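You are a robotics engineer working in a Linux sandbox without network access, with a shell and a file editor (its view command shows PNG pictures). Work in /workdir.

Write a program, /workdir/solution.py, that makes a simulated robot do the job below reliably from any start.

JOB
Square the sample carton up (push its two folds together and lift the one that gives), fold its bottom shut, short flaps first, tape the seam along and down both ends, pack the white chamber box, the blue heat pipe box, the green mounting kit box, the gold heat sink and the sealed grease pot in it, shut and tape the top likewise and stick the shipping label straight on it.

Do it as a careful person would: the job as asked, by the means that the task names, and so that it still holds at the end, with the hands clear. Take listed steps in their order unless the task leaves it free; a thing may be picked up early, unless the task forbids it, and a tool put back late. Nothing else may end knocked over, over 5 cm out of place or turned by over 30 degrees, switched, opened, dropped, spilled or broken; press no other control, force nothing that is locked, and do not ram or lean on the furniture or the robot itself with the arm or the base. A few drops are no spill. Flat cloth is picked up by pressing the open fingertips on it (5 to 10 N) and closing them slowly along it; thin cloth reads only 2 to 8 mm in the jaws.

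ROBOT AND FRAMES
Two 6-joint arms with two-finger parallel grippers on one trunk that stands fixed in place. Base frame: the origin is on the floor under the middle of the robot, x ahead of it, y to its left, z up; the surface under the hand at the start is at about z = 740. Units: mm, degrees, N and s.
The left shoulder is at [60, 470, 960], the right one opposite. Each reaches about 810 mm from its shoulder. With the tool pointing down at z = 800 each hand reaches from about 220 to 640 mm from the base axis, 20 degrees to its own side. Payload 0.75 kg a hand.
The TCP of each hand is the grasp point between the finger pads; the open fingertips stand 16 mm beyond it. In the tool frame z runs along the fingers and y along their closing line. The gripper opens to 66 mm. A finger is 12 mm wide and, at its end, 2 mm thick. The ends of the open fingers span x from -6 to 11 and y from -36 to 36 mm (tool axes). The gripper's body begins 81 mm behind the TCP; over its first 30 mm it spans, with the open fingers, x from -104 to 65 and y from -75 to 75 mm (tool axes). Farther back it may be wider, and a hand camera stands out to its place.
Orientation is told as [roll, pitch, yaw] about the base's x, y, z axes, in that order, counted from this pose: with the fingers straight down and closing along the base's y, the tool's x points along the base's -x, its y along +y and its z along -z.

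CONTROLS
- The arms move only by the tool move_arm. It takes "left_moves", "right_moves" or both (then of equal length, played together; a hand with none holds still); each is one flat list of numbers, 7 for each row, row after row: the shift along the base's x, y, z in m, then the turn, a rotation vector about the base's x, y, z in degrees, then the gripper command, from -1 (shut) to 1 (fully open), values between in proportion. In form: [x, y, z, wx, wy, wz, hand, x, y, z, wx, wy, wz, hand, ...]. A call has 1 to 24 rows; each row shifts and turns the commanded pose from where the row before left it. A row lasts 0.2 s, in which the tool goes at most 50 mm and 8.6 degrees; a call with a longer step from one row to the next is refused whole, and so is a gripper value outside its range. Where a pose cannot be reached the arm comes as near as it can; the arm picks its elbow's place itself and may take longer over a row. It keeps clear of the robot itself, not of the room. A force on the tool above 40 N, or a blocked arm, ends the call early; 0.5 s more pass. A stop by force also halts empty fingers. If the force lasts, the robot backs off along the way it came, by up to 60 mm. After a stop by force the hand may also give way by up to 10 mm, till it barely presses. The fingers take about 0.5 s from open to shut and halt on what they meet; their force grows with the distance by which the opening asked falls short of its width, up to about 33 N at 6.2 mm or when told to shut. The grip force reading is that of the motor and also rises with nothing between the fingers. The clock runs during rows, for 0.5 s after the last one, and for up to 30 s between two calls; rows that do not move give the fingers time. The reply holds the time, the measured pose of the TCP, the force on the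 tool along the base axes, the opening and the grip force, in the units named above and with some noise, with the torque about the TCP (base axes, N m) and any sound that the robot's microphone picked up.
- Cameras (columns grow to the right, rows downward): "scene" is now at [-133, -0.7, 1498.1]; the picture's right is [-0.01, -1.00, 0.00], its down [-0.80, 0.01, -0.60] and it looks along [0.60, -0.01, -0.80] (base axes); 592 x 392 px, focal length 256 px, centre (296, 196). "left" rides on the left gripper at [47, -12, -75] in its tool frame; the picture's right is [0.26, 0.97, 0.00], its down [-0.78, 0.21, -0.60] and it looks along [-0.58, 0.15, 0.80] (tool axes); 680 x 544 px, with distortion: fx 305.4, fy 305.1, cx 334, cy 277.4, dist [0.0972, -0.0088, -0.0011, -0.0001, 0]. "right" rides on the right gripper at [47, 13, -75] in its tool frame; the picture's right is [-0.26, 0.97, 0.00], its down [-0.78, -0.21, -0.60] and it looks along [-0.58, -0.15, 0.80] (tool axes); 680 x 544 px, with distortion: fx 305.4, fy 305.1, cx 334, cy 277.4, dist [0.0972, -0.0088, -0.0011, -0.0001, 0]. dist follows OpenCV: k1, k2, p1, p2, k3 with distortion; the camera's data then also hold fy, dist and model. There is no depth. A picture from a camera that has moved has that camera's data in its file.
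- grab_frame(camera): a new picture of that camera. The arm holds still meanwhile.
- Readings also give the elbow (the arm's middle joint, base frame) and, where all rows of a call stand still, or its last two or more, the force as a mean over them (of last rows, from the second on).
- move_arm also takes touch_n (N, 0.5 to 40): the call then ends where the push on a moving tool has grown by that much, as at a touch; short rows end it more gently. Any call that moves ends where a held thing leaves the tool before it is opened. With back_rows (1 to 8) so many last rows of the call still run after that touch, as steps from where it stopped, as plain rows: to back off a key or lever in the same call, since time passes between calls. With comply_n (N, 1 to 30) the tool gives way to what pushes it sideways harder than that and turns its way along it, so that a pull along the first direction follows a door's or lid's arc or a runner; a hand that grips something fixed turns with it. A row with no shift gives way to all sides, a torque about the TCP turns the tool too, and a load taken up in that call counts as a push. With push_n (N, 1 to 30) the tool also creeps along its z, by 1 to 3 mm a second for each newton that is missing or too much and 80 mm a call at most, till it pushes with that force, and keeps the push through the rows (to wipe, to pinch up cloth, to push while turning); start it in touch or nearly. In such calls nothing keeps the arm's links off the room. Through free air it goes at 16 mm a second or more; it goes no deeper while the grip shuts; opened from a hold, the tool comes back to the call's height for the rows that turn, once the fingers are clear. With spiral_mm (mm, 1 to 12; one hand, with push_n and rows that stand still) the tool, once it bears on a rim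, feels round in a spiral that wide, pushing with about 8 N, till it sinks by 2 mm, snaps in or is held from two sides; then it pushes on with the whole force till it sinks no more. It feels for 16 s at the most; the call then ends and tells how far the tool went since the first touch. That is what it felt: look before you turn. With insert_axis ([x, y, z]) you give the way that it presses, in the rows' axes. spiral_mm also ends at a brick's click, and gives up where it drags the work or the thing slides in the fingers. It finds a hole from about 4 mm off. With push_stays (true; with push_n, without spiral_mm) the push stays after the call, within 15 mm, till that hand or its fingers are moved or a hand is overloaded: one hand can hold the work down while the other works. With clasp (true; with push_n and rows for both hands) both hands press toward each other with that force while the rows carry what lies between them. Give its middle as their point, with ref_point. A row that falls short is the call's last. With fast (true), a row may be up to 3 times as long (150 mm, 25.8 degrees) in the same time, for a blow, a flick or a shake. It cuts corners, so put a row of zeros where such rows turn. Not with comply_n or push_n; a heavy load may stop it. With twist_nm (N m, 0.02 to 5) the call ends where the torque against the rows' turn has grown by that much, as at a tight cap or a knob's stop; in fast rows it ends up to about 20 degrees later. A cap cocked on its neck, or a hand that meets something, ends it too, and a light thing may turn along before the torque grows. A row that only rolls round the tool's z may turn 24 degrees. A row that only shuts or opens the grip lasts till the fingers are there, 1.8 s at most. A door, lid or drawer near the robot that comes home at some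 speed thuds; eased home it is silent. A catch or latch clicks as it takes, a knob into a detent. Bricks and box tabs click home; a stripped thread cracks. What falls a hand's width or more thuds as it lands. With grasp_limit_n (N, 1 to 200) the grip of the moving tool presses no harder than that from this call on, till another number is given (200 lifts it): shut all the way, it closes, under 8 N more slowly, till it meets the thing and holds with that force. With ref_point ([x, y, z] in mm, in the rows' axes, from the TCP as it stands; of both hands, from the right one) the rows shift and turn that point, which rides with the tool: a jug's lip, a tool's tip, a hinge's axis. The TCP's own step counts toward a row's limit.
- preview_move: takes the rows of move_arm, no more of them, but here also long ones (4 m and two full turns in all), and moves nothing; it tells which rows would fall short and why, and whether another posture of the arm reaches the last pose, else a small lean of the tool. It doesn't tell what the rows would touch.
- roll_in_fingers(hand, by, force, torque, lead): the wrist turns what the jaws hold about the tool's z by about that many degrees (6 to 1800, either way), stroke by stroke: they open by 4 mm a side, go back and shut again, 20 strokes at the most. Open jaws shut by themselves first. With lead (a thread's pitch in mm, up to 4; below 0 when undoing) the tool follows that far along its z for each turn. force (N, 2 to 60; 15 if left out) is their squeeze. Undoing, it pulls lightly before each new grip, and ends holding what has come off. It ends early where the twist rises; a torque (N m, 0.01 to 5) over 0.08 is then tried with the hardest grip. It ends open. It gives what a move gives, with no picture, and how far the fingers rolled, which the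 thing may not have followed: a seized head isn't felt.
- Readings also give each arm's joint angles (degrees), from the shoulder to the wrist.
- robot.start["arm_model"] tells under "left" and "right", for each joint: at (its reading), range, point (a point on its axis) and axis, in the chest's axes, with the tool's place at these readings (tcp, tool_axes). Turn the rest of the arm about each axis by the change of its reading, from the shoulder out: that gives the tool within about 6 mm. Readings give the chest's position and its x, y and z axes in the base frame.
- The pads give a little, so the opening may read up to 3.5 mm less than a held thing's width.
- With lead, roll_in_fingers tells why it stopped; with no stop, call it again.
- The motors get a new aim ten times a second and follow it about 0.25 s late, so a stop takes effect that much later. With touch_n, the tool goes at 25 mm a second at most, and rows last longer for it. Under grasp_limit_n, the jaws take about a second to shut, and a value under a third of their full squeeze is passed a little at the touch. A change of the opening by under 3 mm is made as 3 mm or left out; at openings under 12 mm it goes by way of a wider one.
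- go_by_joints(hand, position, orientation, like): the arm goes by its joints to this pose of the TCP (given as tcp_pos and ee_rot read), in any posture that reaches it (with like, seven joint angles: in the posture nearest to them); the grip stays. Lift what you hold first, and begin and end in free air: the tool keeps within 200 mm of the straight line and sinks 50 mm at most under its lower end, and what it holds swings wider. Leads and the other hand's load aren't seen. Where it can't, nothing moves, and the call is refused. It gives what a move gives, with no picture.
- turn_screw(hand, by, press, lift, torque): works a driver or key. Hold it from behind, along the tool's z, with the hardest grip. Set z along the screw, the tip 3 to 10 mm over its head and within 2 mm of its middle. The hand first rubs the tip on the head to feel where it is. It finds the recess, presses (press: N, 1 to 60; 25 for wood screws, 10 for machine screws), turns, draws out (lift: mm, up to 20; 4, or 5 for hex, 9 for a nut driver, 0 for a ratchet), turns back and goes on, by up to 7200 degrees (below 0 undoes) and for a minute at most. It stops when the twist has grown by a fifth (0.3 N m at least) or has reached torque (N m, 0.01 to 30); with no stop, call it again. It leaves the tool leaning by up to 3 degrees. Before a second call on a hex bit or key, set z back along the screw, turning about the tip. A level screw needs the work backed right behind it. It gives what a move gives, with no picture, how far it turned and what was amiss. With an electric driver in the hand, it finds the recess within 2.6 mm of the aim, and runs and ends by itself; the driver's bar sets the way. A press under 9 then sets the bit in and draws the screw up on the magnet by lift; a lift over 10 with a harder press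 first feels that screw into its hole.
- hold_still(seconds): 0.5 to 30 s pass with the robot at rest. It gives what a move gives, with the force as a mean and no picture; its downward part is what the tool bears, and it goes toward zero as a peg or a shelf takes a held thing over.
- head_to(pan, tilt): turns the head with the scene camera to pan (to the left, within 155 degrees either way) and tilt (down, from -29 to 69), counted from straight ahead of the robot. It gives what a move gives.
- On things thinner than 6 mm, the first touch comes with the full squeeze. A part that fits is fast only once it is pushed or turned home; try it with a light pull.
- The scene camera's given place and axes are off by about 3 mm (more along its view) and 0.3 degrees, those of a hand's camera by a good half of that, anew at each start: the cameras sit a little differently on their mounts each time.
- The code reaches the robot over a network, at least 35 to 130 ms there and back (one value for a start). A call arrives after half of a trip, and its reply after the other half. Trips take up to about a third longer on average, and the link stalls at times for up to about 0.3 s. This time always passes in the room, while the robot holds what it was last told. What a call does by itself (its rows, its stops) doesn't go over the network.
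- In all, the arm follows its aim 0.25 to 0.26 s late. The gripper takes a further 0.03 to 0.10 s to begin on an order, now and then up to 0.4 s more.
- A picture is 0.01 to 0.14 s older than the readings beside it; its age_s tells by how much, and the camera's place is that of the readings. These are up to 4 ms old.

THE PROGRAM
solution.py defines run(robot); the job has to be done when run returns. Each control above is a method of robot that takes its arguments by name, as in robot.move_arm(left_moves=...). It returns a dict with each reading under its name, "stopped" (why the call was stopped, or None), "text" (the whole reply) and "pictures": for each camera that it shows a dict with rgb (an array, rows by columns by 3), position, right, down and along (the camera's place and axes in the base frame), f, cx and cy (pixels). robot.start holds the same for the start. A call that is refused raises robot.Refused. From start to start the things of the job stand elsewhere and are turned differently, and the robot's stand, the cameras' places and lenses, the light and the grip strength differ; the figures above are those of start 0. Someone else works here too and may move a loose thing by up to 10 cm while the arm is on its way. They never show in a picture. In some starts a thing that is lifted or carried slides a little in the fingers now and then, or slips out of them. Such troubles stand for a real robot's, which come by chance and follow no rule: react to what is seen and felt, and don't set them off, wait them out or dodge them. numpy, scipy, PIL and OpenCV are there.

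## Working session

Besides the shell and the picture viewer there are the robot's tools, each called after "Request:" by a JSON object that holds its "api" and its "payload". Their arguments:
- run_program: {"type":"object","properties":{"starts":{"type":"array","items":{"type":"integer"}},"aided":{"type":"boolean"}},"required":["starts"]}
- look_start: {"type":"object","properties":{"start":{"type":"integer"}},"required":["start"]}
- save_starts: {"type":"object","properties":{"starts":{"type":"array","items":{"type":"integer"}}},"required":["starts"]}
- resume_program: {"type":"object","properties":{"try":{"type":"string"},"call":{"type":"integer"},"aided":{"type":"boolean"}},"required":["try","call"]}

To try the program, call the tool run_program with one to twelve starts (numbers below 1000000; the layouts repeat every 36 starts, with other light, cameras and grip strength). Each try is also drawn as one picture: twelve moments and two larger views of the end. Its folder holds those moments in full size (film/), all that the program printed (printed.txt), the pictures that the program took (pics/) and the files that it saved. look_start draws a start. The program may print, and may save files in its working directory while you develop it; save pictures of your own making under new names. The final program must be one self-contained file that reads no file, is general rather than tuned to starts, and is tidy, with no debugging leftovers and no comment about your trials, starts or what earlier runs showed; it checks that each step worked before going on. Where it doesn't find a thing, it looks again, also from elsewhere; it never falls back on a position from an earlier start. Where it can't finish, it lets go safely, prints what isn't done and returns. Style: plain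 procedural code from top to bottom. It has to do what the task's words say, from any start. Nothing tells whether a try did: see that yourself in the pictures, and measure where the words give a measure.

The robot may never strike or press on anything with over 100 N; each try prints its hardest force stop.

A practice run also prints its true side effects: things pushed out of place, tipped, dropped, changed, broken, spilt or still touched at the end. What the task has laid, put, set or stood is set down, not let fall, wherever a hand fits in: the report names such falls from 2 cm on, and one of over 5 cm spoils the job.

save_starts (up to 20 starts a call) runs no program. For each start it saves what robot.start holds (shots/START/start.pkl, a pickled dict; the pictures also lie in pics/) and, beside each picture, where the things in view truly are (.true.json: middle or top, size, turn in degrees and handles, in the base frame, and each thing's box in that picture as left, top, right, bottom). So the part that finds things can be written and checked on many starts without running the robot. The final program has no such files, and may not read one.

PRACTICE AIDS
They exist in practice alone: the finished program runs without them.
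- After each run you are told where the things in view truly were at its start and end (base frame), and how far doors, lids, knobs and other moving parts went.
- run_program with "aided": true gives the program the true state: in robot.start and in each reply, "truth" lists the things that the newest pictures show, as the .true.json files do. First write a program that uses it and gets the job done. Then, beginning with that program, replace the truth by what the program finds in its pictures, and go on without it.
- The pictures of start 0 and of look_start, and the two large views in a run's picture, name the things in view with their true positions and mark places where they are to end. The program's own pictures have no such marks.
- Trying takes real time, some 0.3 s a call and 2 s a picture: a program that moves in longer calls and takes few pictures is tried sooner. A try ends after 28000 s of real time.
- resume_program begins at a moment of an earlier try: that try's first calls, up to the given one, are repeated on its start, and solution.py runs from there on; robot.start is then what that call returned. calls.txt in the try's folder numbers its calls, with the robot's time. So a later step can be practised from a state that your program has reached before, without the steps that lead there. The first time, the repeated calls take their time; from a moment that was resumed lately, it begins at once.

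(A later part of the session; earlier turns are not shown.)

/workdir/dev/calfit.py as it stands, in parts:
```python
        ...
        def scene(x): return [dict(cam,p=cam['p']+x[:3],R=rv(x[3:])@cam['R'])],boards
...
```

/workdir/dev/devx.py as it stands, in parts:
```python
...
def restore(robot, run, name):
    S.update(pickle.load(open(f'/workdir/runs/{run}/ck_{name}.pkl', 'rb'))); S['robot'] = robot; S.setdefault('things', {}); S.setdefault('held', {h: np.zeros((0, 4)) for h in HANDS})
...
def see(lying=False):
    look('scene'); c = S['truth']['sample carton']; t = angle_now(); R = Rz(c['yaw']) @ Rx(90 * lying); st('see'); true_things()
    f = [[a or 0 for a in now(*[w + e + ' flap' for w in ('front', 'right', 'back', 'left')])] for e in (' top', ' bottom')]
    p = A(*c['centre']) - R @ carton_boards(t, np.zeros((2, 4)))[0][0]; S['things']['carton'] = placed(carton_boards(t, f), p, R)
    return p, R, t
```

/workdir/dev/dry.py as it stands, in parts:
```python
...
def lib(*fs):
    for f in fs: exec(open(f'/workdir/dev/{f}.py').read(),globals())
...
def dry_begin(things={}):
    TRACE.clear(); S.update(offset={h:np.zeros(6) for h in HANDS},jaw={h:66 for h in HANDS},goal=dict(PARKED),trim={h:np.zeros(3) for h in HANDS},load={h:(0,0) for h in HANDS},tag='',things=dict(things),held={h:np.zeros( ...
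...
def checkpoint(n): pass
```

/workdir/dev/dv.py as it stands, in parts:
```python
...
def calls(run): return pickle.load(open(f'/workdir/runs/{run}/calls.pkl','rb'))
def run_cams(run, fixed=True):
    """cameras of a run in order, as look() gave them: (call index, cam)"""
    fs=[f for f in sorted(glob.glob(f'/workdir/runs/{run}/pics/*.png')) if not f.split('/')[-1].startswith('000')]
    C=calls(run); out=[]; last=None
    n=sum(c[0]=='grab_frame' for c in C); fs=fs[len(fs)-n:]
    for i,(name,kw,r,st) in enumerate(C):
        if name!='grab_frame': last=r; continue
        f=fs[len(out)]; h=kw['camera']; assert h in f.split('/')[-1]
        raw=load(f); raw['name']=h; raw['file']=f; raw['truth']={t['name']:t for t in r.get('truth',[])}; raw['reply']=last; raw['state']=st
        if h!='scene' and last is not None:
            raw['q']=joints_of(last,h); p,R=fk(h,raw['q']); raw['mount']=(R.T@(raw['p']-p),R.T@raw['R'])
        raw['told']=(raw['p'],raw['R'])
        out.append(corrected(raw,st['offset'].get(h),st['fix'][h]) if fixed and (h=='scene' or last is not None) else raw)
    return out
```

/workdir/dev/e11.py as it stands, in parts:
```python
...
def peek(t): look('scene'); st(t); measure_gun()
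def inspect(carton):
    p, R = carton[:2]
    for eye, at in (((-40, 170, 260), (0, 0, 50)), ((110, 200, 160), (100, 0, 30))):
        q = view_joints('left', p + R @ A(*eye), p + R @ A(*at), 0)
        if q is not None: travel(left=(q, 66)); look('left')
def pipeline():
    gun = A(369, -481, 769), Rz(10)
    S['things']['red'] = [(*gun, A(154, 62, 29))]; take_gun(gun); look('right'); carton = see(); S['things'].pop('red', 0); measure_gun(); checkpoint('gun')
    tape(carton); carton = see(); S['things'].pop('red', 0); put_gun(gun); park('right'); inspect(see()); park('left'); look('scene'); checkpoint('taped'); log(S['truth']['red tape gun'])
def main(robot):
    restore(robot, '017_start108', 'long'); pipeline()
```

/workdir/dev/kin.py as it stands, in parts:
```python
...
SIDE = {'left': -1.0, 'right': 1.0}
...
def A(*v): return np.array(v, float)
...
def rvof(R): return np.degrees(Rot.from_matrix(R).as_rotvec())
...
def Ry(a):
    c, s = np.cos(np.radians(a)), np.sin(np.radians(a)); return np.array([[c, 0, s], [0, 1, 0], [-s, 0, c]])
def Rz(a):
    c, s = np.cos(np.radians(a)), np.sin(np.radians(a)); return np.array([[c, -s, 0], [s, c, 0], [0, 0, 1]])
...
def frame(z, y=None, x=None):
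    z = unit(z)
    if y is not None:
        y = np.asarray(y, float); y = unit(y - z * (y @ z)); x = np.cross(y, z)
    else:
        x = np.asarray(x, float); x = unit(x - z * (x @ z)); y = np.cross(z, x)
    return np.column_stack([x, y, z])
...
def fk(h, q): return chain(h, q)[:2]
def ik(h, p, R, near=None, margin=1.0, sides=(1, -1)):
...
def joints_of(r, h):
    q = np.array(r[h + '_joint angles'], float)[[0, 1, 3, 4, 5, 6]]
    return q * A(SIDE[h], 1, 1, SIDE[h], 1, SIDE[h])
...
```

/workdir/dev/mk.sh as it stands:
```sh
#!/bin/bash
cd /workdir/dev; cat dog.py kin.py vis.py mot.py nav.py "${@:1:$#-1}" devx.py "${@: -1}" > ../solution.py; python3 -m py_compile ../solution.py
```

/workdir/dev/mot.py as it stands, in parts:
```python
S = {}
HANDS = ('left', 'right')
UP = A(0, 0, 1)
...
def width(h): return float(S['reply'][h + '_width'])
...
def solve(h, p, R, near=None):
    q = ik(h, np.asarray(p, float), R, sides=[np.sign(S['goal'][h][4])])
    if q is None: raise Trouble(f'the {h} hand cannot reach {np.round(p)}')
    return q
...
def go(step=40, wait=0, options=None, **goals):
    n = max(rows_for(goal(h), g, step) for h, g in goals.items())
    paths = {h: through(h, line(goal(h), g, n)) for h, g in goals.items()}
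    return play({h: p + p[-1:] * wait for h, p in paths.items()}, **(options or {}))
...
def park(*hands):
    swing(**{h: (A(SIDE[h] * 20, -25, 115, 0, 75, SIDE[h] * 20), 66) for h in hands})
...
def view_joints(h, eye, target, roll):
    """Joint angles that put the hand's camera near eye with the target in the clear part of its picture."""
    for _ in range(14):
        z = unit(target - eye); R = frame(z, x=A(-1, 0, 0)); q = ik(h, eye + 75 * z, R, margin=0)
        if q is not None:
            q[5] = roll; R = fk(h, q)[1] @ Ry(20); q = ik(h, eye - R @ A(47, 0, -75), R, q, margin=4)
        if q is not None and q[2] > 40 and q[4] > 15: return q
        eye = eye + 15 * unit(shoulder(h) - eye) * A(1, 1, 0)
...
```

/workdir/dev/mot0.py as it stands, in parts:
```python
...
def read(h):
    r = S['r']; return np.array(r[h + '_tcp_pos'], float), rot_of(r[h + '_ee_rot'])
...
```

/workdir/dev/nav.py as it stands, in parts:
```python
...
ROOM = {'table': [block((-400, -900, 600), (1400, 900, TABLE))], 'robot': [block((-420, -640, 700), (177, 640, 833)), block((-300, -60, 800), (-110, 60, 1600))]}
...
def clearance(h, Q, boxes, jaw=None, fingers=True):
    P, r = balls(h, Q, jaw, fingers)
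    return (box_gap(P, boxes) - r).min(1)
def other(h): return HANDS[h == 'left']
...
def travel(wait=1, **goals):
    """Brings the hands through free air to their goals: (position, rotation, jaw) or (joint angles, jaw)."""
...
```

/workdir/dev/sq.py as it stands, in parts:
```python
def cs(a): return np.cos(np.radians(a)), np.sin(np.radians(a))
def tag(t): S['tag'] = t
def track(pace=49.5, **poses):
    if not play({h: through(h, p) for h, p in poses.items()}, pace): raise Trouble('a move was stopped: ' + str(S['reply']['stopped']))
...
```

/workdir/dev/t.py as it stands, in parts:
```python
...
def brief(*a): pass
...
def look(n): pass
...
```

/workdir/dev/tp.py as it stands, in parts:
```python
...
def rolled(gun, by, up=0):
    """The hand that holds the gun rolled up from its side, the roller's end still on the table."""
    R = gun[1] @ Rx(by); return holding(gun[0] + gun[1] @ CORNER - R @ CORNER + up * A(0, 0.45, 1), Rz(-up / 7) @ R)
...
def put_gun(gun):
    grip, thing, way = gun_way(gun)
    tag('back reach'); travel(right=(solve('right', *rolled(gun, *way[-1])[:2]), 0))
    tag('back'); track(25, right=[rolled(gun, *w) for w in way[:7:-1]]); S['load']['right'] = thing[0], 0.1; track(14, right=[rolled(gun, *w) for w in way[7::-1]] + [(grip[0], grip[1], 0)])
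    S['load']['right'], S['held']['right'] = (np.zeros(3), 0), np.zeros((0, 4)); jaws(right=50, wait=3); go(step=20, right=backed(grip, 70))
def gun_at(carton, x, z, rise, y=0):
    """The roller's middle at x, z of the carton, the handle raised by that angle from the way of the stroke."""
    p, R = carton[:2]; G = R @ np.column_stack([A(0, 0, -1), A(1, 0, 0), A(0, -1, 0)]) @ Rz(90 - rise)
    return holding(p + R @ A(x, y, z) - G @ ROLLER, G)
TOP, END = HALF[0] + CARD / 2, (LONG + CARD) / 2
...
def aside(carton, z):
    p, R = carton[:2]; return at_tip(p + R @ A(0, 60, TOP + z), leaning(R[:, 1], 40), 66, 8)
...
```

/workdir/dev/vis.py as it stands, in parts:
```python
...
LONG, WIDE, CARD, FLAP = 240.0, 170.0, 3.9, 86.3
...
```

View /workdir/v/a.png

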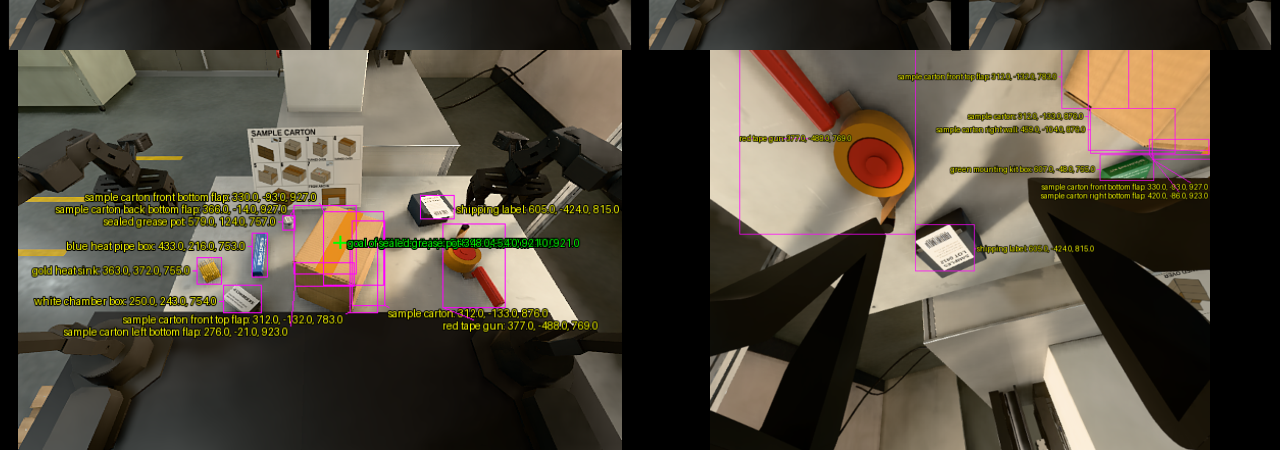

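```bash
cd /workdir/dev
python3 - <<'EOF'
s=open('e11.py').read()
a=s.index("def inspect")
s=s[:a]+'''def inspect(carton):
    p, R = carton[:2]
    for h, eye, at in (('right', (260, -120, 150), (120, 0, 20)), ('left', (-250, 90, 200), (-120, 0, 20))):
        q = view_joints(h, p + R @ A(*eye), p + R @ A(*at), 0)
        if q is not None: travel(**{h: (q, 66)}); look(h); park(h)
def pipeline():
    gun = A(369, -481, 769), Rz(10); carton = see(); S['things'].pop('red', 0)
    def at(x, z, a): return gun_at(carton, -END - x, TOP + z, a)
    tag('down'); track(10, right=[at(*v) for v in ((0, 5, 30), (10, 2, 32), (20, -6, 35), (27, -18, 38), (18, -24, 40), (4, -26, 40))]); peek('corner')
    track(10, right=[at(4, z, 40) for z in (-35, -45, -55, -65, -72)]); peek('down'); checkpoint('down')
    for a in (50, 58, 66, 74): track(10, right=[at(4, -72, a)]); brief(f'rise {a}', 'right')
    peek('cut')
    for v in ((10, -78, 74), (20, -82, 74), (35, -82, 74)): track(10, right=[at(*v)]); brief(f'pull {v}', 'right')
    track(20, right=[at(50, -40, 60), at(50, 20, 60)]); go(step=15, left=aside(carton, 60)); peek('free')
    park('left'); put_gun(gun); park('right'); inspect(see()); look('scene'); checkpoint('taped')
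def main(robot):
    restore(robot, '018_start108', 'along'); pipeline()
'''
open('e11.py','w').write(s)
EOF
./mk.sh sq.py tp.py e11.py
```

```text
(no output)
```

Request:
{"api": "resume_program", "payload": {"try": "018_start108", "call": 68, "aided": true}}

```text
start 108: the program ran to its end; ended at 203 s after 34 calls; force stops 0; side effects: none; picture: runs/019_start108/film.png
truly, at the start (base frame, mm): sample carton middle [404.0, -34.0, 742.0], turned -72.0 degrees; white chamber box middle [250.0, 243.0, 754.0], turned -126.0 degrees; sample carton inside top [362.0, -47.0, 828.0], turned -72.0 degrees; blue heat pipe box middle [433.0, 216.0, 753.0], turned -177.0 degrees; green mounting kit box middle [607.0, -48.0, 755.0], turned -88.0 degrees; gold heat sink middle [363.0, 372.0, 755.0], turned -146.0 degrees; sealed grease pot middle [579.0, 124.0, 757.0], turned -157.0 degrees; shipping label middle [605.0, -424.0, 815.0], turned -77.0 degrees; sample carton back bottom flap middle [367.0, -224.0, 752.0], turned to 0.0 degrees (shut 90.0, open 0.0); sample carton front bottom flap middle [315.0, -62.0, 742.0], turned to 0.0 degrees (shut 90.0, open 0.0); sample carton left bottom flap middle [308.0, -28.0, 749.0], turned to 0.0 degrees (shut 90.0, open 0.0); sample carton back wall middle [456.0, -195.0, 752.0], turned to 178.0 degrees (shut 90.0, open 0.0); sample carton left wall middle [394.0, 0.0, 749.0], turned to 2.0 degrees (shut 90.0, open 0.0); sample carton back top flap middle [546.0, -167.0, 752.0], turned to 0.0 degrees (shut 90.0, open 0.0); sample carton front top flap middle [494.0, -5.0, 742.0], turned to 0.0 degrees (shut 90.0, open 0.0); sample carton left top flap middle [479.0, 27.0, 749.0], turned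 to 0.0 degrees (shut 90.0, open 0.0)
truly, at the end (base frame, mm): sample carton middle [314.0, -136.0, 876.0], turned -24.0 degrees; white chamber box middle [250.0, 243.0, 754.0], turned -126.0 degrees; sample carton inside top [349.0, -56.0, 921.0], turned -24.0 degrees; blue heat pipe box middle [433.0, 216.0, 753.0], turned -177.0 degrees; green mounting kit box middle [607.0, -48.0, 755.0], turned -88.0 degrees; gold heat sink middle [363.0, 372.0, 755.0], turned -146.0 degrees; sealed grease pot middle [579.0, 124.0, 757.0], turned -157.0 degrees; shipping label middle [605.0, -424.0, 815.0], turned -77.0 degrees; sample carton front bottom flap middle [332.0, -96.0, 927.0], turned to 90.1 degrees (shut 90.0, open 0.0); red tape gun middle [374.0, -485.0, 769.0], turned 7.0 degrees; sample carton right bottom flap middle [421.0, -88.0, 923.0], turned to 90.0 degrees (shut 90.0, open 0.0); sample carton right wall middle [461.0, -105.0, 876.0], turned to 89.9 degrees (shut 90.0, open 0.0); sample carton front top flap middle [315.0, -134.0, 783.0], turned to 1.5 degrees (shut 90.0, open 0.0); sample carton left bottom flap middle [277.0, -24.0, 923.0], turned to 90.0 degrees (shut 90.0, open 0.0); sample carton back bottom flap middle [367.0, -16.0, 927.0], turned to 90.3 degrees (shut 90.0, open 0.0); sample carton back wall middle [385.0, 23.0, 876.0], turned to 90.1 degrees (shut 90.0, open 0.0)
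truly, parts that move: sample carton back bottom flap turns from 90 (shut) to 0 (open) degrees: 0 at the start, 0 to 90.3 on the way, 90.3 at the end; sample carton front bottom flap turns from 90 (shut) to 0 (open) degrees: 0 at the start, 0 to 90.3 on the way, 90.1 at the end; sample carton left bottom flap turns from 90 (shut) to 0 (open) degrees: 0 at the start, 0 to 90 on the way, 90 at the end; sample carton back wall turns from 90 (shut) to 0 (open) degrees: 178 at the start, 90 to 178 on the way, 90.1 at the end; sample carton left wall turns from 90 (shut) to 0 (open) degrees: 2 at the start, 2 to 90 on the way, 89.9 at the end; sample carton back top flap turns from 90 (shut) to 0 (open) degrees: 0 at the start, -1.1 to 0 on the way, -1.1 at the end; sample carton front top flap turns from 90 (shut) to 0 (open) degrees: 0 at the start, 0 to 5.4 on the way, 1.5 at the end; sample carton left top flap turns from 90 (shut) to 0 (open) degrees: 0 at the start, 0 to 0 on the way, -0 at the end
```

```bash
cd /workdir; cat runs/019_start108/log.txt | cut -c1-170; cat > dev/strip.py <<'EOF'
"""strip.py run [x0 y0 x1 y1] : all pictures of a run on one sheet (scene cropped)"""
import cv2,numpy as np,sys,glob
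run=glob.glob(f'/workdir/runs/{sys.argv[1]}*')[0]; sel=sys.argv[2].split(',') if len(sys.argv)>2 and sys.argv[2]!='all' else None
x0,y0,x1,y1=map(int,sys.argv[3].split(',')) if len(sys.argv)>3 else (180,100,420,300)
fs=sorted(glob.glob(run+'/pics/*.png')); fs=[fs[int(i)] for i in sel] if sel else fs
ims=[]
for f in fs:
    im=cv2.imread(f); im=im[y0:y1,x0:x1] if 'scene' in f else im
    im=cv2.resize(im,(480,400),interpolation=cv2.INTER_CUBIC if 'scene' in f else cv2.INTER_AREA); cv2.putText(im,f.split('/')[-1][:-4],(4,16),0,0.5,(0,255,255),1); ims.append(im)
c=min(4,len(ims)) if len(ims)!=6 else 3
while len(ims)%c: ims.append(ims[0]*0)
cv2.imwrite('/workdir/v/a.png',np.vstack([np.hstack(ims[i:i+c]) for i in range(0,len(ims),c)]))
EOF
python3 dev/strip.py 019 1,2,4,5,6,7
```

```text
[69] see ang 89.8 C [310 -137 876] -24 90 [None None 90.2 90.3] l [-1 -3 14] [0 3 12] r [3 -3 9] [3 -8 2]
[71] corner ang 89.8 C [310 -137 876] -24 90 [90 None 90.1 90.3] l [-1 -3 15] [0 3 11] r [-4 -2 1] [-4 12 -10]
[71] gun -3.95 -2.07 [50 -21 -3] grip [-49 -22 0] 22.0
[73] down ang 89.8 C [310 -137 876] -24 90 [90 None 90.1 90.3] l [-1 -3 14] [0 3 12] r [-3 -4 4] [-3 3 2]
[73] gun -4.47 -2.57 [49 -19 -4] grip [-48 -22 0] 22.0
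[73] CHECKPOINT down 019_start108 73
[74] rise 50 r [-11 -1 7] [-7 12 -9]
[75] rise 58 r [-14 0 13] [-9 11 -4]
[76] rise 66 r [-16 1 17] [-8 12 0]
[77] rise 74 r [-15 1 25] [-9 12 2]
[78] cut ang 89.8 C [313 -139 876] -24 90 [None None 90.1 90.3] l [1 -4 15] [2 2 11] r [-15 1 25] [-9 12 2]
[78] gun -6.64 -6.06 [46 -21 -6] grip [-44 -25 -1] 22.8
[79] pull (10 -78 74) r [-13 -1 27] [-8 0 14]
[80] pull (20 -82 74) r [-11 2 25] [-6 -4 11]
[81] pull (35 -82 74) r [-7 1 16] [-5 -4 6]
[84] free ang 89.9 C [314 -136 876] -24 90 [None None 90.1 90.3] l [0 0 3] [-1 1 -6] r [-1 -2 1] [0 3 -11]
[84] gun -3.79 -5.89 [46 -20 -4] grip [-44 -25 -1] 22.6
[86] TEXT heard: snap
[95] see ang 89.9 C [314 -136 876] -24 90 [90 None 90.1 90.3] l [-3 3 -1] [3 0 -1] r [-1 0 1] [4 1 -5]
[102] CHECKPOINT taped 019_start108 102
```

View /workdir/v/a.png

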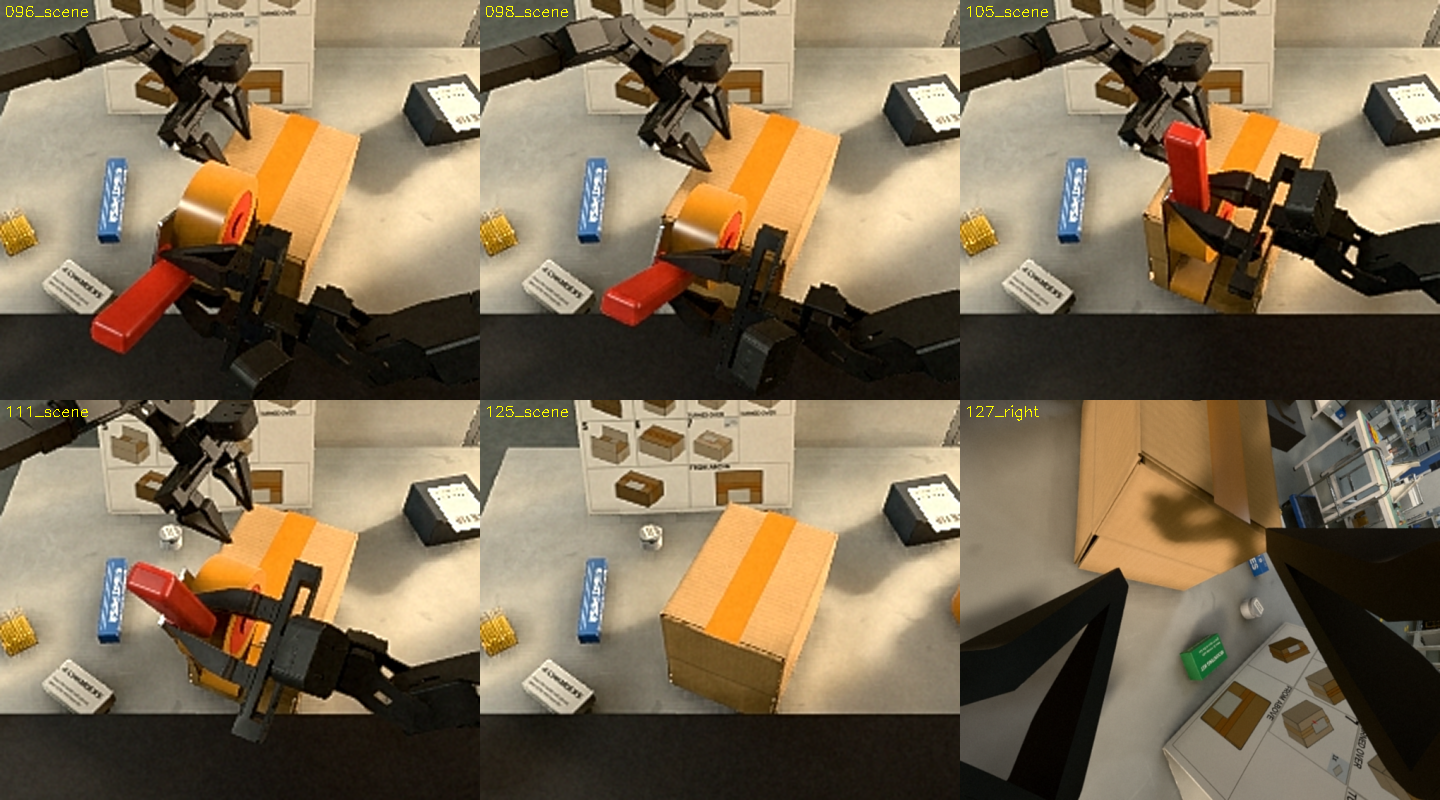

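```bash
cd /workdir/dev && cat > t2.py <<'EOF'
exec(open('/workdir/dev/dv.py').read())
R=Rz(-24.5)
for run,k0,ks in (('018_start108',45,(57,58,60,66,67,69,71,73)),('019_start108',69,(70,72,74,75,76,77,79,80,81,82))):
    C=calls(run)
    for i,(n,kw,r,st) in enumerate(C):
        if i+k0 in ks and n=='move_arm':
            q=joints_of(r,'right')+st['offset']['right']; p,T=fk('right',q); g,G=fk('right',st['goal']['right'])
            lever=T@A(187,35,0)
            print(run[:3],i+k0,'perr',(R.T@(p-g)).round(0),'rerr',(R.T@rvof(T@G.T)).round(1),'F',(R.T@r['right_force']).round(0),'M',(R.T@r['right_ft_torque']).round(2),'lever',(R.T@lever).round(),'roller',(R.T@(p+lever-A(347,-55,876))).round(), r['right_width'])
EOF
python3 t2.py
```

```text
018 57 perr [-3.  1. -9.] rerr [-1.1  0.3  0.3] F [  1.   1. -11.] M [0.23 0.01 0.21] lever [ -78.   10. -173.] roller [174.  13.   1.] 21.9
018 58 perr [ 4. -3. -0.] rerr [-0.8 -0.5 -0.5] F [12.  8. -9.] M [ 0.15 -0.34  0.31] lever [ -76.    8. -174.] roller [126.   8.   5.] 21.9
018 60 perr [ 3. -2.  8.] rerr [ 0.   0.5 -0. ] F [ 7.  8. -3.] M [0.22 0.03 0.21] lever [ -23.    9. -189.] roller [74. 11. 63.] 21.9
018 66 perr [149.  -4.  57.] rerr [ 0.7 21.  -0.1] F [2. 1. 6.] M [-0.33 -0.47  0.06] lever [  92.   10. -166.] roller [-27.  13.  62.] 21.9
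018 67 perr [ 4. -2.  8.] rerr [ 0.6 -1.5 -0.2] F [ 6. -7.  2.] M [-0.18 -0.4   0.16] lever [ 149.    8. -119.] roller [-115.   14.   62.] 21.9
018 69 perr [-2. -3. 14.] rerr [ 1.5 -6.3  0.4] F [-0.  1. 10.] M [-0.52 -1.6  -0.12] lever [168.  12. -89.] roller [-119.   16.   14.] 26.2
018 71 perr [-2. -4. 27.] rerr [ 3.1 -6.3  0.6] F [-6.  6.  5.] M [ 0.07 -1.52 -0.22] lever [ 117.   18. -149.] roller [-116.   20.   23.] 26.8
018 73 perr [ 2. -2.  0.] rerr [-0.9  0.9 -0.1] F [ -2.   2. -12.] M [ 0.27  0.19 -0.08] lever [  98.    5. -163.] roller [-176.   11.   51.] 22.4
019 70 perr [-2. -4.  1.] rerr [-0.7  1.8  0.5] F [ -8.   9. -10.] M [ 0.21  0.71 -0.14] lever [ 117.    9. -150.] roller [-136.    3.   16.] 22.0
019 72 perr [-1. -4.  3.] rerr [-0.4  1.6  0.7] F [-4.  2.  2.] M [-0.22  0.63  0.07] lever [ 117.   10. -149.] roller [-135.    3.  -28.] 22.0
019 74 perr [-9. -5.  7.] rerr [0.1 1.1 1.6] F [-11.   8.  -9.] M [ 0.33  0.62 -0.09] lever [  91.   13. -167.] roller [-143.    5.  -22.] 22.0
019 75 perr [-13.  -6.  13.] rerr [0.7 1.7 2.2] F [-13.   7.  -4.] M [ 0.32  0.78 -0.1 ] lever [  65.   15. -178.] roller [-150.    7.  -15.] 22.2
019 76 perr [-15.  -6.  17.] rerr [1.5 2.3 2.5] F [-12.   8.   0.] M [-0.09  0.9  -0.03] lever [  37.   16. -186.] roller [-156.    8.  -10.] 22.4
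019 77 perr [-15.  -6.  25.] rerr [2.7 2.4 2.3] F [-13.   7.   2.] M [ 0.3   0.97 -0.12] lever [  11.   19. -189.] roller [-157.   11.    1.] 22.8
019 79 perr [-11.  -6.  27.] rerr [3.2 1.8 1.9] F [-8. -3. 14.] M [ 0.12  0.66 -0.07] lever [  13.   20. -189.] roller [-157.   13.   -4.] 23.0
019 80 perr [-11.  -3.  25.] rerr [2.9 0.9 2.1] F [-4. -6. 11.] M [-0.16  0.29  0.13] lever [  16.   19. -189.] roller [-165.   15.   -9.] 23.0
019 81 perr [-7. -2. 17.] rerr [1.8 0.3 1.2] F [-2. -6.  6.] M [-0.11  0.09  0.19] lever [  18.   15. -189.] roller [-172.   11.  -18.] 22.8
019 82 perr [ 1. -2. -1.] rerr [-0.8  0.5  0.2] F [ -1.   1. -11.] M [ 0.24  0.13 -0.11] lever [  63.    7. -179.] roller [-179.    3.   64.] 22.6
```

```bash
cd /workdir/dev && python3 - <<'EOF'
s=open('e11.py').read()
a=s.index("def pipeline")
s=s[:a]+'''def heard(): return ' '.join(l for l in S['reply']['text'].splitlines() if l.startswith('heard'))
def pipeline():
    gun = A(369, -481, 769), Rz(10); carton = see(); S['things'].pop('red', 0)
    def at(x, z, a): return gun_at(carton, -END - x, TOP + z, a)
    def do(*vs):
        track(10, right=[at(*v) for v in vs]); M = carton[1].T @ S['reply']['right_ft_torque']; brief(f'{vs[-1]} M {M[1]:.2f} w {width("right")}', 'right'); return heard()
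    tag('down')
    for a, low in ((40, -70), (18, -60), (0, -45)):
        do((-10, 5, min(a, 30)), (0, 5, a), (10, 2, a), (20, -6, a), (24, -16, a), (10, -20, a), (-9, -20, a))
        r = do((-9, -6, a)) + do(*[(-9, z, a) for z in np.linspace(-15, low, 5)]); peek('down')
        if 'rip' in r: break
        do((25, low + 10, a), (25, 25, a), (-10, 22, min(a, 30)))
    checkpoint('down')
    for b in range(a + 10, 75, 10): do((-9, low, b))
    peek('cut')
    for v in ((10, low - 6, 70), (25, low - 12, 70), (45, low - 12, 60), (70, low, 50), (100, low + 20, 40), (130, low + 60, 40)): do(v)
    go(step=15, left=aside(carton, 60)); peek('free'); travel(right=(solve('right', *rolled(gun, 57, 140)[:2]), 0)); look('scene')
def main(robot):
    restore(robot, '018_start108', 'along'); pipeline()
'''
open('e11.py','w').write(s)
EOF
./mk.sh sq.py tp.py e11.py
```

```text
(no output)
```

Request:
{"api": "resume_program", "payload": {"try": "018_start108", "call": 68, "aided": true}}

```text
start 108: the program ran to its end; ended at 174 s after 20 calls; force stops 0; side effects: sample gun is still touched; picture: runs/020_start108/film.png
truly, at the start (base frame, mm): sample carton middle [404.0, -34.0, 742.0], turned -72.0 degrees; white chamber box middle [250.0, 243.0, 754.0], turned -126.0 degrees; sample carton inside top [362.0, -47.0, 828.0], turned -72.0 degrees; blue heat pipe box middle [433.0, 216.0, 753.0], turned -177.0 degrees; green mounting kit box middle [607.0, -48.0, 755.0], turned -88.0 degrees; gold heat sink middle [363.0, 372.0, 755.0], turned -146.0 degrees; sealed grease pot middle [579.0, 124.0, 757.0], turned -157.0 degrees; shipping label middle [605.0, -424.0, 815.0], turned -77.0 degrees; sample carton back bottom flap middle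 [367.0, -224.0, 752.0], turned to 0.0 degrees (shut 90.0, open 0.0); sample carton front bottom flap middle [315.0, -62.0, 742.0], turned to 0.0 degrees (shut 90.0, open 0.0); sample carton left bottom flap middle [308.0, -28.0, 749.0], turned to 0.0 degrees (shut 90.0, open 0.0); sample carton back wall middle [456.0, -195.0, 752.0], turned to 178.0 degrees (shut 90.0, open 0.0); sample carton left wall middle [394.0, 0.0, 749.0], turned to 2.0 degrees (shut 90.0, open 0.0); sample carton back top flap middle [546.0, -167.0, 752.0], turned to 0.0 degrees (shut 90.0, open 0.0); sample carton front top flap middle [494.0, -5.0, 742.0], turned to 0.0 degrees (shut 90.0, open 0.0); sample carton left top flap middle [479.0, 27.0, 749.0], turned to 0.0 degrees (shut 90.0, open 0.0)
truly, at the end (base frame, mm): sample carton middle [316.0, -137.0, 876.0], turned -23.0 degrees; white chamber box middle [250.0, 243.0, 754.0], turned -126.0 degrees; sample carton inside top [350.0, -57.0, 921.0], turned -23.0 degrees; blue heat pipe box middle [433.0, 216.0, 753.0], turned -177.0 degrees; gold heat sink middle [363.0, 372.0, 755.0], turned -146.0 degrees; sealed grease pot middle [579.0, 124.0, 757.0], turned -157.0 degrees; shipping label middle [605.0, -424.0, 815.0], turned -77.0 degrees; red tape gun middle [380.0, -478.0, 932.0], turned -9.0 degrees; sample carton back bottom flap middle [367.0, -17.0, 927.0], turned to 90.3 degrees (shut 90.0, open 0.0); sample carton front bottom flap middle [333.0, -97.0, 927.0], turned to 90.1 degrees (shut 90.0, open 0.0); sample carton left bottom flap middle [278.0, -26.0, 923.0], turned to 90.0 degrees (shut 90.0, open 0.0); sample carton back wall middle [384.0, 23.0, 876.0], turned to 90.1 degrees (shut 90.0, open 0.0); sample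 carton left wall middle [238.0, -9.0, 876.0], turned to 89.9 degrees (shut 90.0, open 0.0); sample carton left top flap middle [238.0, -9.0, 787.0], turned to -0.0 degrees (shut 90.0, open 0.0); sample carton front top flap middle [316.0, -136.0, 783.0], turned to 1.3 degrees (shut 90.0, open 0.0); label feeder middle [631.0, -418.0, 777.0], turned -77.0 degrees
truly, parts that move: sample carton back bottom flap turns from 90 (shut) to 0 (open) degrees: 0 at the start, 0 to 90.3 on the way, 90.3 at the end; sample carton front bottom flap turns from 90 (shut) to 0 (open) degrees: 0 at the start, 0 to 90.2 on the way, 90.1 at the end; sample carton left bottom flap turns from 90 (shut) to 0 (open) degrees: 0 at the start, 0 to 90 on the way, 90 at the end; sample carton back wall turns from 90 (shut) to 0 (open) degrees: 178 at the start, 90.1 to 178 on the way, 90.1 at the end; sample carton left wall turns from 90 (shut) to 0 (open) degrees: 2 at the start, 2 to 89.9 on the way, 89.9 at the end; sample carton back top flap turns from 90 (shut) to 0 (open) degrees: 0 at the start, 0 to 0 on the way, 0 at the end; sample carton front top flap turns from 90 (shut) to 0 (open) degrees: 0 at the start, 0 to 2.6 on the way, 1.3 at the end; sample carton left top flap turns from 90 (shut) to 0 (open) degrees: 0 at the start, 0 to 0 on the way, -0 at the end
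```

```bash
cd /workdir; cat runs/020_start108/log.txt | cut -c1-150; python3 dev/strip.py 020 -4,-3,-2,-1
```

```text
[69] see ang 89.8 C [310 -137 876] -24 90 [None None 90.2 90.3] l [-1 -3 14] [0 3 12] r [3 -3 9] [3 -8 2]
[70] TEXT heard: rip
[70] (-9 -20 40) M 0.87 w 22.6 r [-6 -2 2] [-5 12 -10]
[71] TEXT heard: snap
[71] (-9 -6 40) M 0.87 w 22.8 r [-2 -1 -1] [-3 3 -14]
[72] TEXT heard: rip snap
[72] (-9 np.float64(-70.0) 40) M 0.47 w 23 r [-10 -1 8] [-6 4 4]
[73] down ang 89.8 C [312 -138 876] -24 90 [90 None 90.1 90.3] l [0 -4 15] [0 1 12] r [-10 -1 8] [-6 4 4]
[73] gun -4.58 -6.38 [50 -16 -4] grip [-48 -22 -0] 23.0
[73] CHECKPOINT down 020_start108 73
[74] (-9 -70 50) M 0.72 w 23 r [-15 0 11] [-10 12 -6]
[75] (-9 -70 60) M 0.97 w 23 r [-18 0 18] [-10 12 -1]
[76] (-9 -70 70) M 1.00 w 23.4 r [-17 1 25] [-10 11 4]
[77] cut ang 89.9 C [316 -139 876] -23 90 [None None 90.1 90.3] l [2 -4 15] [3 0 11] r [-17 1 25] [-10 11 4]
[77] gun -6.06 -7.76 [47 -19 -6] grip [-45 -25 -1] 23.4
[78] (10 -76 70) M 0.34 w 23.4 r [-11 1 22] [-6 -3 8]
[79] (25 -82 70) M 0.16 w 23.4 r [-9 0 18] [-5 -4 8]
[80] (45 -82 60) M 0.10 w 22.2 r [4 -5 3] [1 -8 0]
[81] (70 -70 50) M 0.25 w 22 r [2 -5 1] [1 -8 0]
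[82] (100 -50 40) M 0.24 w 22 r [2 -4 2] [4 -8 -1]
[83] (130 -10 40) M 0.25 w 22 r [1 -4 0] [-1 0 -12]
[85] free ang 89.9 C [316 -137 876] -23 90 [90 None 90.1 90.3] l [1 -1 4] [-2 2 -6] r [1 -4 2] [0 2 -11]
[85] gun -0.66 -3.06 [51 -22 1] grip [-50 -24 2] 22.0
```

```bash
cd /workdir && python3 - <<'EOF'
import cv2,numpy as np,glob
fs=sorted(glob.glob('runs/020_start108/pics/*scene.png'))
a=[cv2.resize((255*(cv2.imread(f)[170:270,245:365]/255.)**0.7).astype(np.uint8),None,fx=6,fy=6,interpolation=cv2.INTER_CUBIC) for f in (fs[-2],fs[-1])]
cv2.imwrite('v/a.png',np.hstack(a))
EOF
```

```text
(no output)
```

View /workdir/v/a.png

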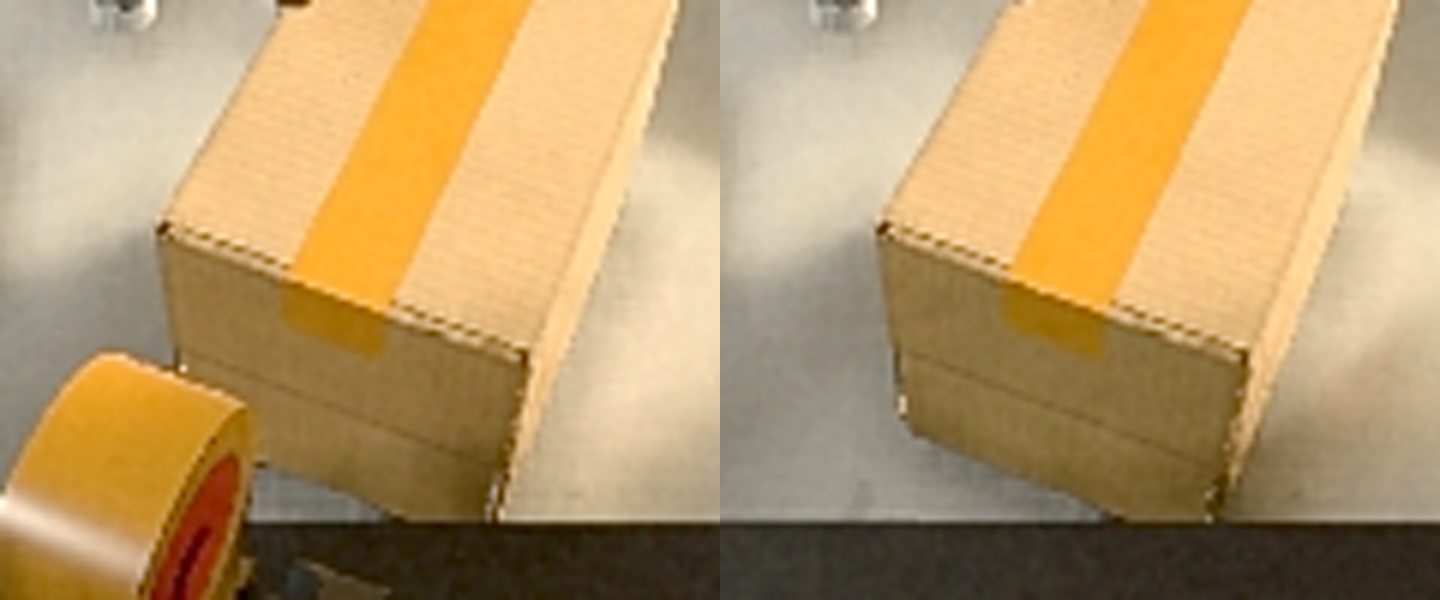

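```bash
cd /workdir/dev
cat > t2.py <<'EOF'
exec(open('/workdir/dev/dry.py').read()); lib('sq','tp')
dry_begin({})
def hands(h,c,turn,psi,lean0,lean1,off=20):
    n=A(0,-SIDE[h],0); out=[]
    for t,z in [(0,876),(0,938)]+[(t,938) for t in range(15,181,15)]+[(180,860),(180,792)]:
        R=Rz(c[2])@Ry(turn*t); p=A(c[0],c[1],z)
        w=Ry(-turn*180)@Ry(turn*psi)@UP   # D405 direction in the carton frame; psi from up at the end
        lean=np.interp(t,(0,180),(lean0,lean1))
        T=frame(-n*cs(lean)[0]-w*cs(lean)[1],x=-w+n*0.3)
        out.append((p+R@(n*87-UP*off-T@A(2.5,0,16)),R@T))
    return out
for c in ((347,-55,-25),(365,-55,-30)):
  for turn in (1,-1):
    for h in HANDS:
      for psi in (-30,-15,0,15,30,45):
        for side in (1,-1):
            P=hands(h,c,turn,psi,-5,10); Q=[ik(h,*g,sides=[side]) for g in P]
            if any(q is None for q in Q): continue
            Q=np.array(Q)
            if np.abs(np.diff(Q,axis=0)).max()>60: continue
            print(c,turn,h,psi,side,Q[0].round(),Q[-1].round(),'q5',np.abs(Q[:,4]).min().round(),np.abs(Q[:,4]).max().round(),'q4',np.abs(Q[:,3]).max().round(),[float(clearance(h,Q,ROOM[k],66).min().round()) for k in ROOM])
EOF
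python3 t2.py | sed 's/\. / /g; s/  */ /g'
```

```text
(347, -55, -25) 1 left -30 -1 [-31 53 85 86 -81 168.] [-32 55 87 86 -76 -8.] q5 75.0 85.0 q4 90.0 [22.0, 142.0]
(347, -55, -25) 1 left -15 -1 [-31 53 84 88 -81 152.] [-32 56 84 89 -77 -26.] q5 77.0 85.0 q4 93.0 [15.0, 141.0]
(347, -55, -25) 1 left 0 -1 [-31 54 82 89 -82 136.] [-32 57 81 92 -78 -43.] q5 78.0 85.0 q4 95.0 [12.0, 139.0]
(347, -55, -25) 1 left 15 -1 [-31 54 81 90 -83 120.] [-31 58 77 94 -80 -60.] q5 79.0 86.0 q4 96.0 [15.0, 135.0]
(347, -55, -25) 1 left 30 -1 [-31 55 80 91 -84 105.] [-31 60 74 95 -83 -76.] q5 80.0 86.0 q4 97.0 [22.0, 131.0]
(347, -55, -25) 1 left 45 -1 [-31 56 78 91 -86 89.] [-31 63 70 96 -86 -93.] q5 81.0 87.0 q4 97.0 [17.0, 127.0]
(347, -55, -25) 1 right -30 1 [ 44 35 147 161 88 -31.] [ 47 42 145 167 88 148.] q5 54.0 88.0 q4 173.0 [22.0, -8.0]
(347, -55, -25) 1 right 15 -1 [ 41 35 146 -26 -86 -165.] [ 39 40 143 -28 -84 13.] q5 55.0 86.0 q4 35.0 [15.0, 6.0]
(347, -55, -25) 1 right 30 -1 [ 40 35 146 -28 -87 -150.] [ 37 41 142 -33 -84 28.] q5 57.0 87.0 q4 39.0 [22.0, 9.0]
(347, -55, -25) 1 right 45 -1 [ 39 36 145 -30 -88 -136.] [ 35 43 141 -37 -86 43.] q5 59.0 88.0 q4 42.0 [17.0, -1.0]
(347, -55, -25) -1 left -30 1 [-31 55 80 -89 84 -75.] [-31 60 74 -85 83 104.] q5 83.0 89.0 q4 94.0 [22.0, 131.0]
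(347, -55, -25) -1 left -15 1 [-31 54 81 -90 83 -60.] [-31 58 77 -86 80 120.] q5 80.0 88.0 q4 94.0 [15.0, 135.0]
(347, -55, -25) -1 left 0 1 [-31 54 82 -91 82 -44.] [-32 57 81 -88 78 137.] q5 78.0 88.0 q4 94.0 [12.0, 139.0]
(347, -55, -25) -1 left 15 1 [-31 53 84 -92 81 -28.] [-32 56 84 -91 77 154.] q5 77.0 87.0 q4 94.0 [15.0, 141.0]
(347, -55, -25) -1 left 30 1 [-31 53 85 -94 81 -12.] [-32 55 87 -94 76 172.] q5 75.0 86.0 q4 94.0 [22.0, 142.0]
(347, -55, -25) -1 right -30 1 [ 40 35 146 152 87 30.] [ 37 41 142 147 84 -152.] q5 58.0 87.0 q4 153.0 [22.0, 14.0]
(347, -55, -25) -1 right -15 1 [ 41 35 146 154 86 15.] [ 39 40 143 152 84 -167.] q5 55.0 86.0 q4 155.0 [15.0, 16.0]
(347, -55, -25) -1 right 15 -1 [ 43 35 147 -21 -87 164.] [ 44 41 145 -18 -86 -17.] q5 53.0 87.0 q4 37.0 [15.0, 1.0]
(347, -55, -25) -1 right 30 -1 [ 44 35 147 -19 -88 149.] [ 47 42 145 -13 -88 -32.] q5 54.0 88.0 q4 35.0 [22.0, -8.0]
(347, -55, -25) -1 right 45 -1 [ 44 36 147 -17 -89 134.] [ 49 43 145 -9 -91 -47.] q5 57.0 91.0 q4 34.0 [17.0, -18.0]
(365, -55, -30) 1 left -30 -1 [-30 59 71 92 -85 160.] [-30 61 73 93 -80 -16.] q5 80.0 90.0 q4 95.0 [22.0, 131.0]
(365, -55, -30) 1 left -15 -1 [-30 60 69 93 -86 144.] [-30 62 70 95 -81 -34.] q5 81.0 90.0 q4 97.0 [15.0, 129.0]
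(365, -55, -30) 1 left 0 -1 [-30 60 68 94 -87 128.] [-30 63 66 98 -83 -51.] q5 83.0 90.0 q4 99.0 [12.0, 126.0]
(365, -55, -30) 1 left 15 -1 [-30 61 66 95 -88 112.] [-30 65 62 99 -86 -68.] q5 84.0 91.0 q4 100.0 [15.0, 121.0]
(365, -55, -30) 1 left 30 -1 [-30 62 64 95 -89 96.] [-30 68 57 100 -89 -85.] q5 85.0 91.0 q4 100.0 [22.0, 116.0]
(365, -55, -30) 1 right 15 -1 [ 44 35 145 -17 -86 -165.] [ 43 40 143 -20 -83 14.] q5 53.0 86.0 q4 25.0 [15.0, 8.0]
(365, -55, -30) 1 right 30 -1 [ 43 35 145 -20 -86 -150.] [ 40 41 142 -25 -84 29.] q5 55.0 86.0 q4 30.0 [22.0, 11.0]
(365, -55, -30) 1 right 45 -1 [ 42 36 145 -22 -87 -135.] [ 38 43 141 -29 -86 44.] q5 57.0 87.0 q4 34.0 [17.0, 2.0]
(365, -55, -30) -1 left -30 1 [-30 62 64 -85 89 -84.] [-30 68 57 -80 89 95.] q5 89.0 95.0 q4 90.0 [22.0, 116.0]
(365, -55, -30) -1 left -15 1 [-30 61 66 -85 88 -68.] [-30 65 62 -81 86 112.] q5 86.0 94.0 q4 90.0 [15.0, 121.0]
(365, -55, -30) -1 left 0 1 [-30 60 68 -86 87 -52.] [-30 63 66 -82 83 129.] q5 83.0 93.0 q4 90.0 [12.0, 126.0]
(365, -55, -30) -1 left 15 1 [-30 60 69 -87 86 -36.] [-30 62 70 -85 81 146.] q5 81.0 92.0 q4 90.0 [15.0, 129.0]
(365, -55, -30) -1 left 30 1 [-30 59 71 -88 85 -20.] [-30 61 73 -87 80 164.] q5 80.0 91.0 q4 90.0 [22.0, 131.0]
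(365, -55, -30) -1 right -30 1 [ 43 35 145 160 86 30.] [ 40 41 142 155 84 -151.] q5 55.0 86.0 q4 162.0 [22.0, 16.0]
(365, -55, -30) -1 right -15 1 [ 44 35 145 163 86 15.] [ 43 40 143 160 83 -166.] q5 53.0 86.0 q4 163.0 [15.0, 13.0]
(365, -55, -30) -1 right 15 -1 [ 46 35 146 -13 -86 165.] [ 48 40 144 -10 -84 -16.] q5 51.0 86.0 q4 29.0 [15.0, -3.0]
(365, -55, -30) -1 right 30 -1 [ 47 35 146 -10 -87 150.] [ 50 41 144 -5 -87 -31.] q5 53.0 87.0 q4 27.0 [22.0, -12.0]
(365, -55, -30) -1 right 45 -1 [ 48 36 146 -9 -88 135.] [ 52 43 143 -0 -89 -45.] q5 56.0 89.0 q4 26.0 [17.0, -21.0]
```

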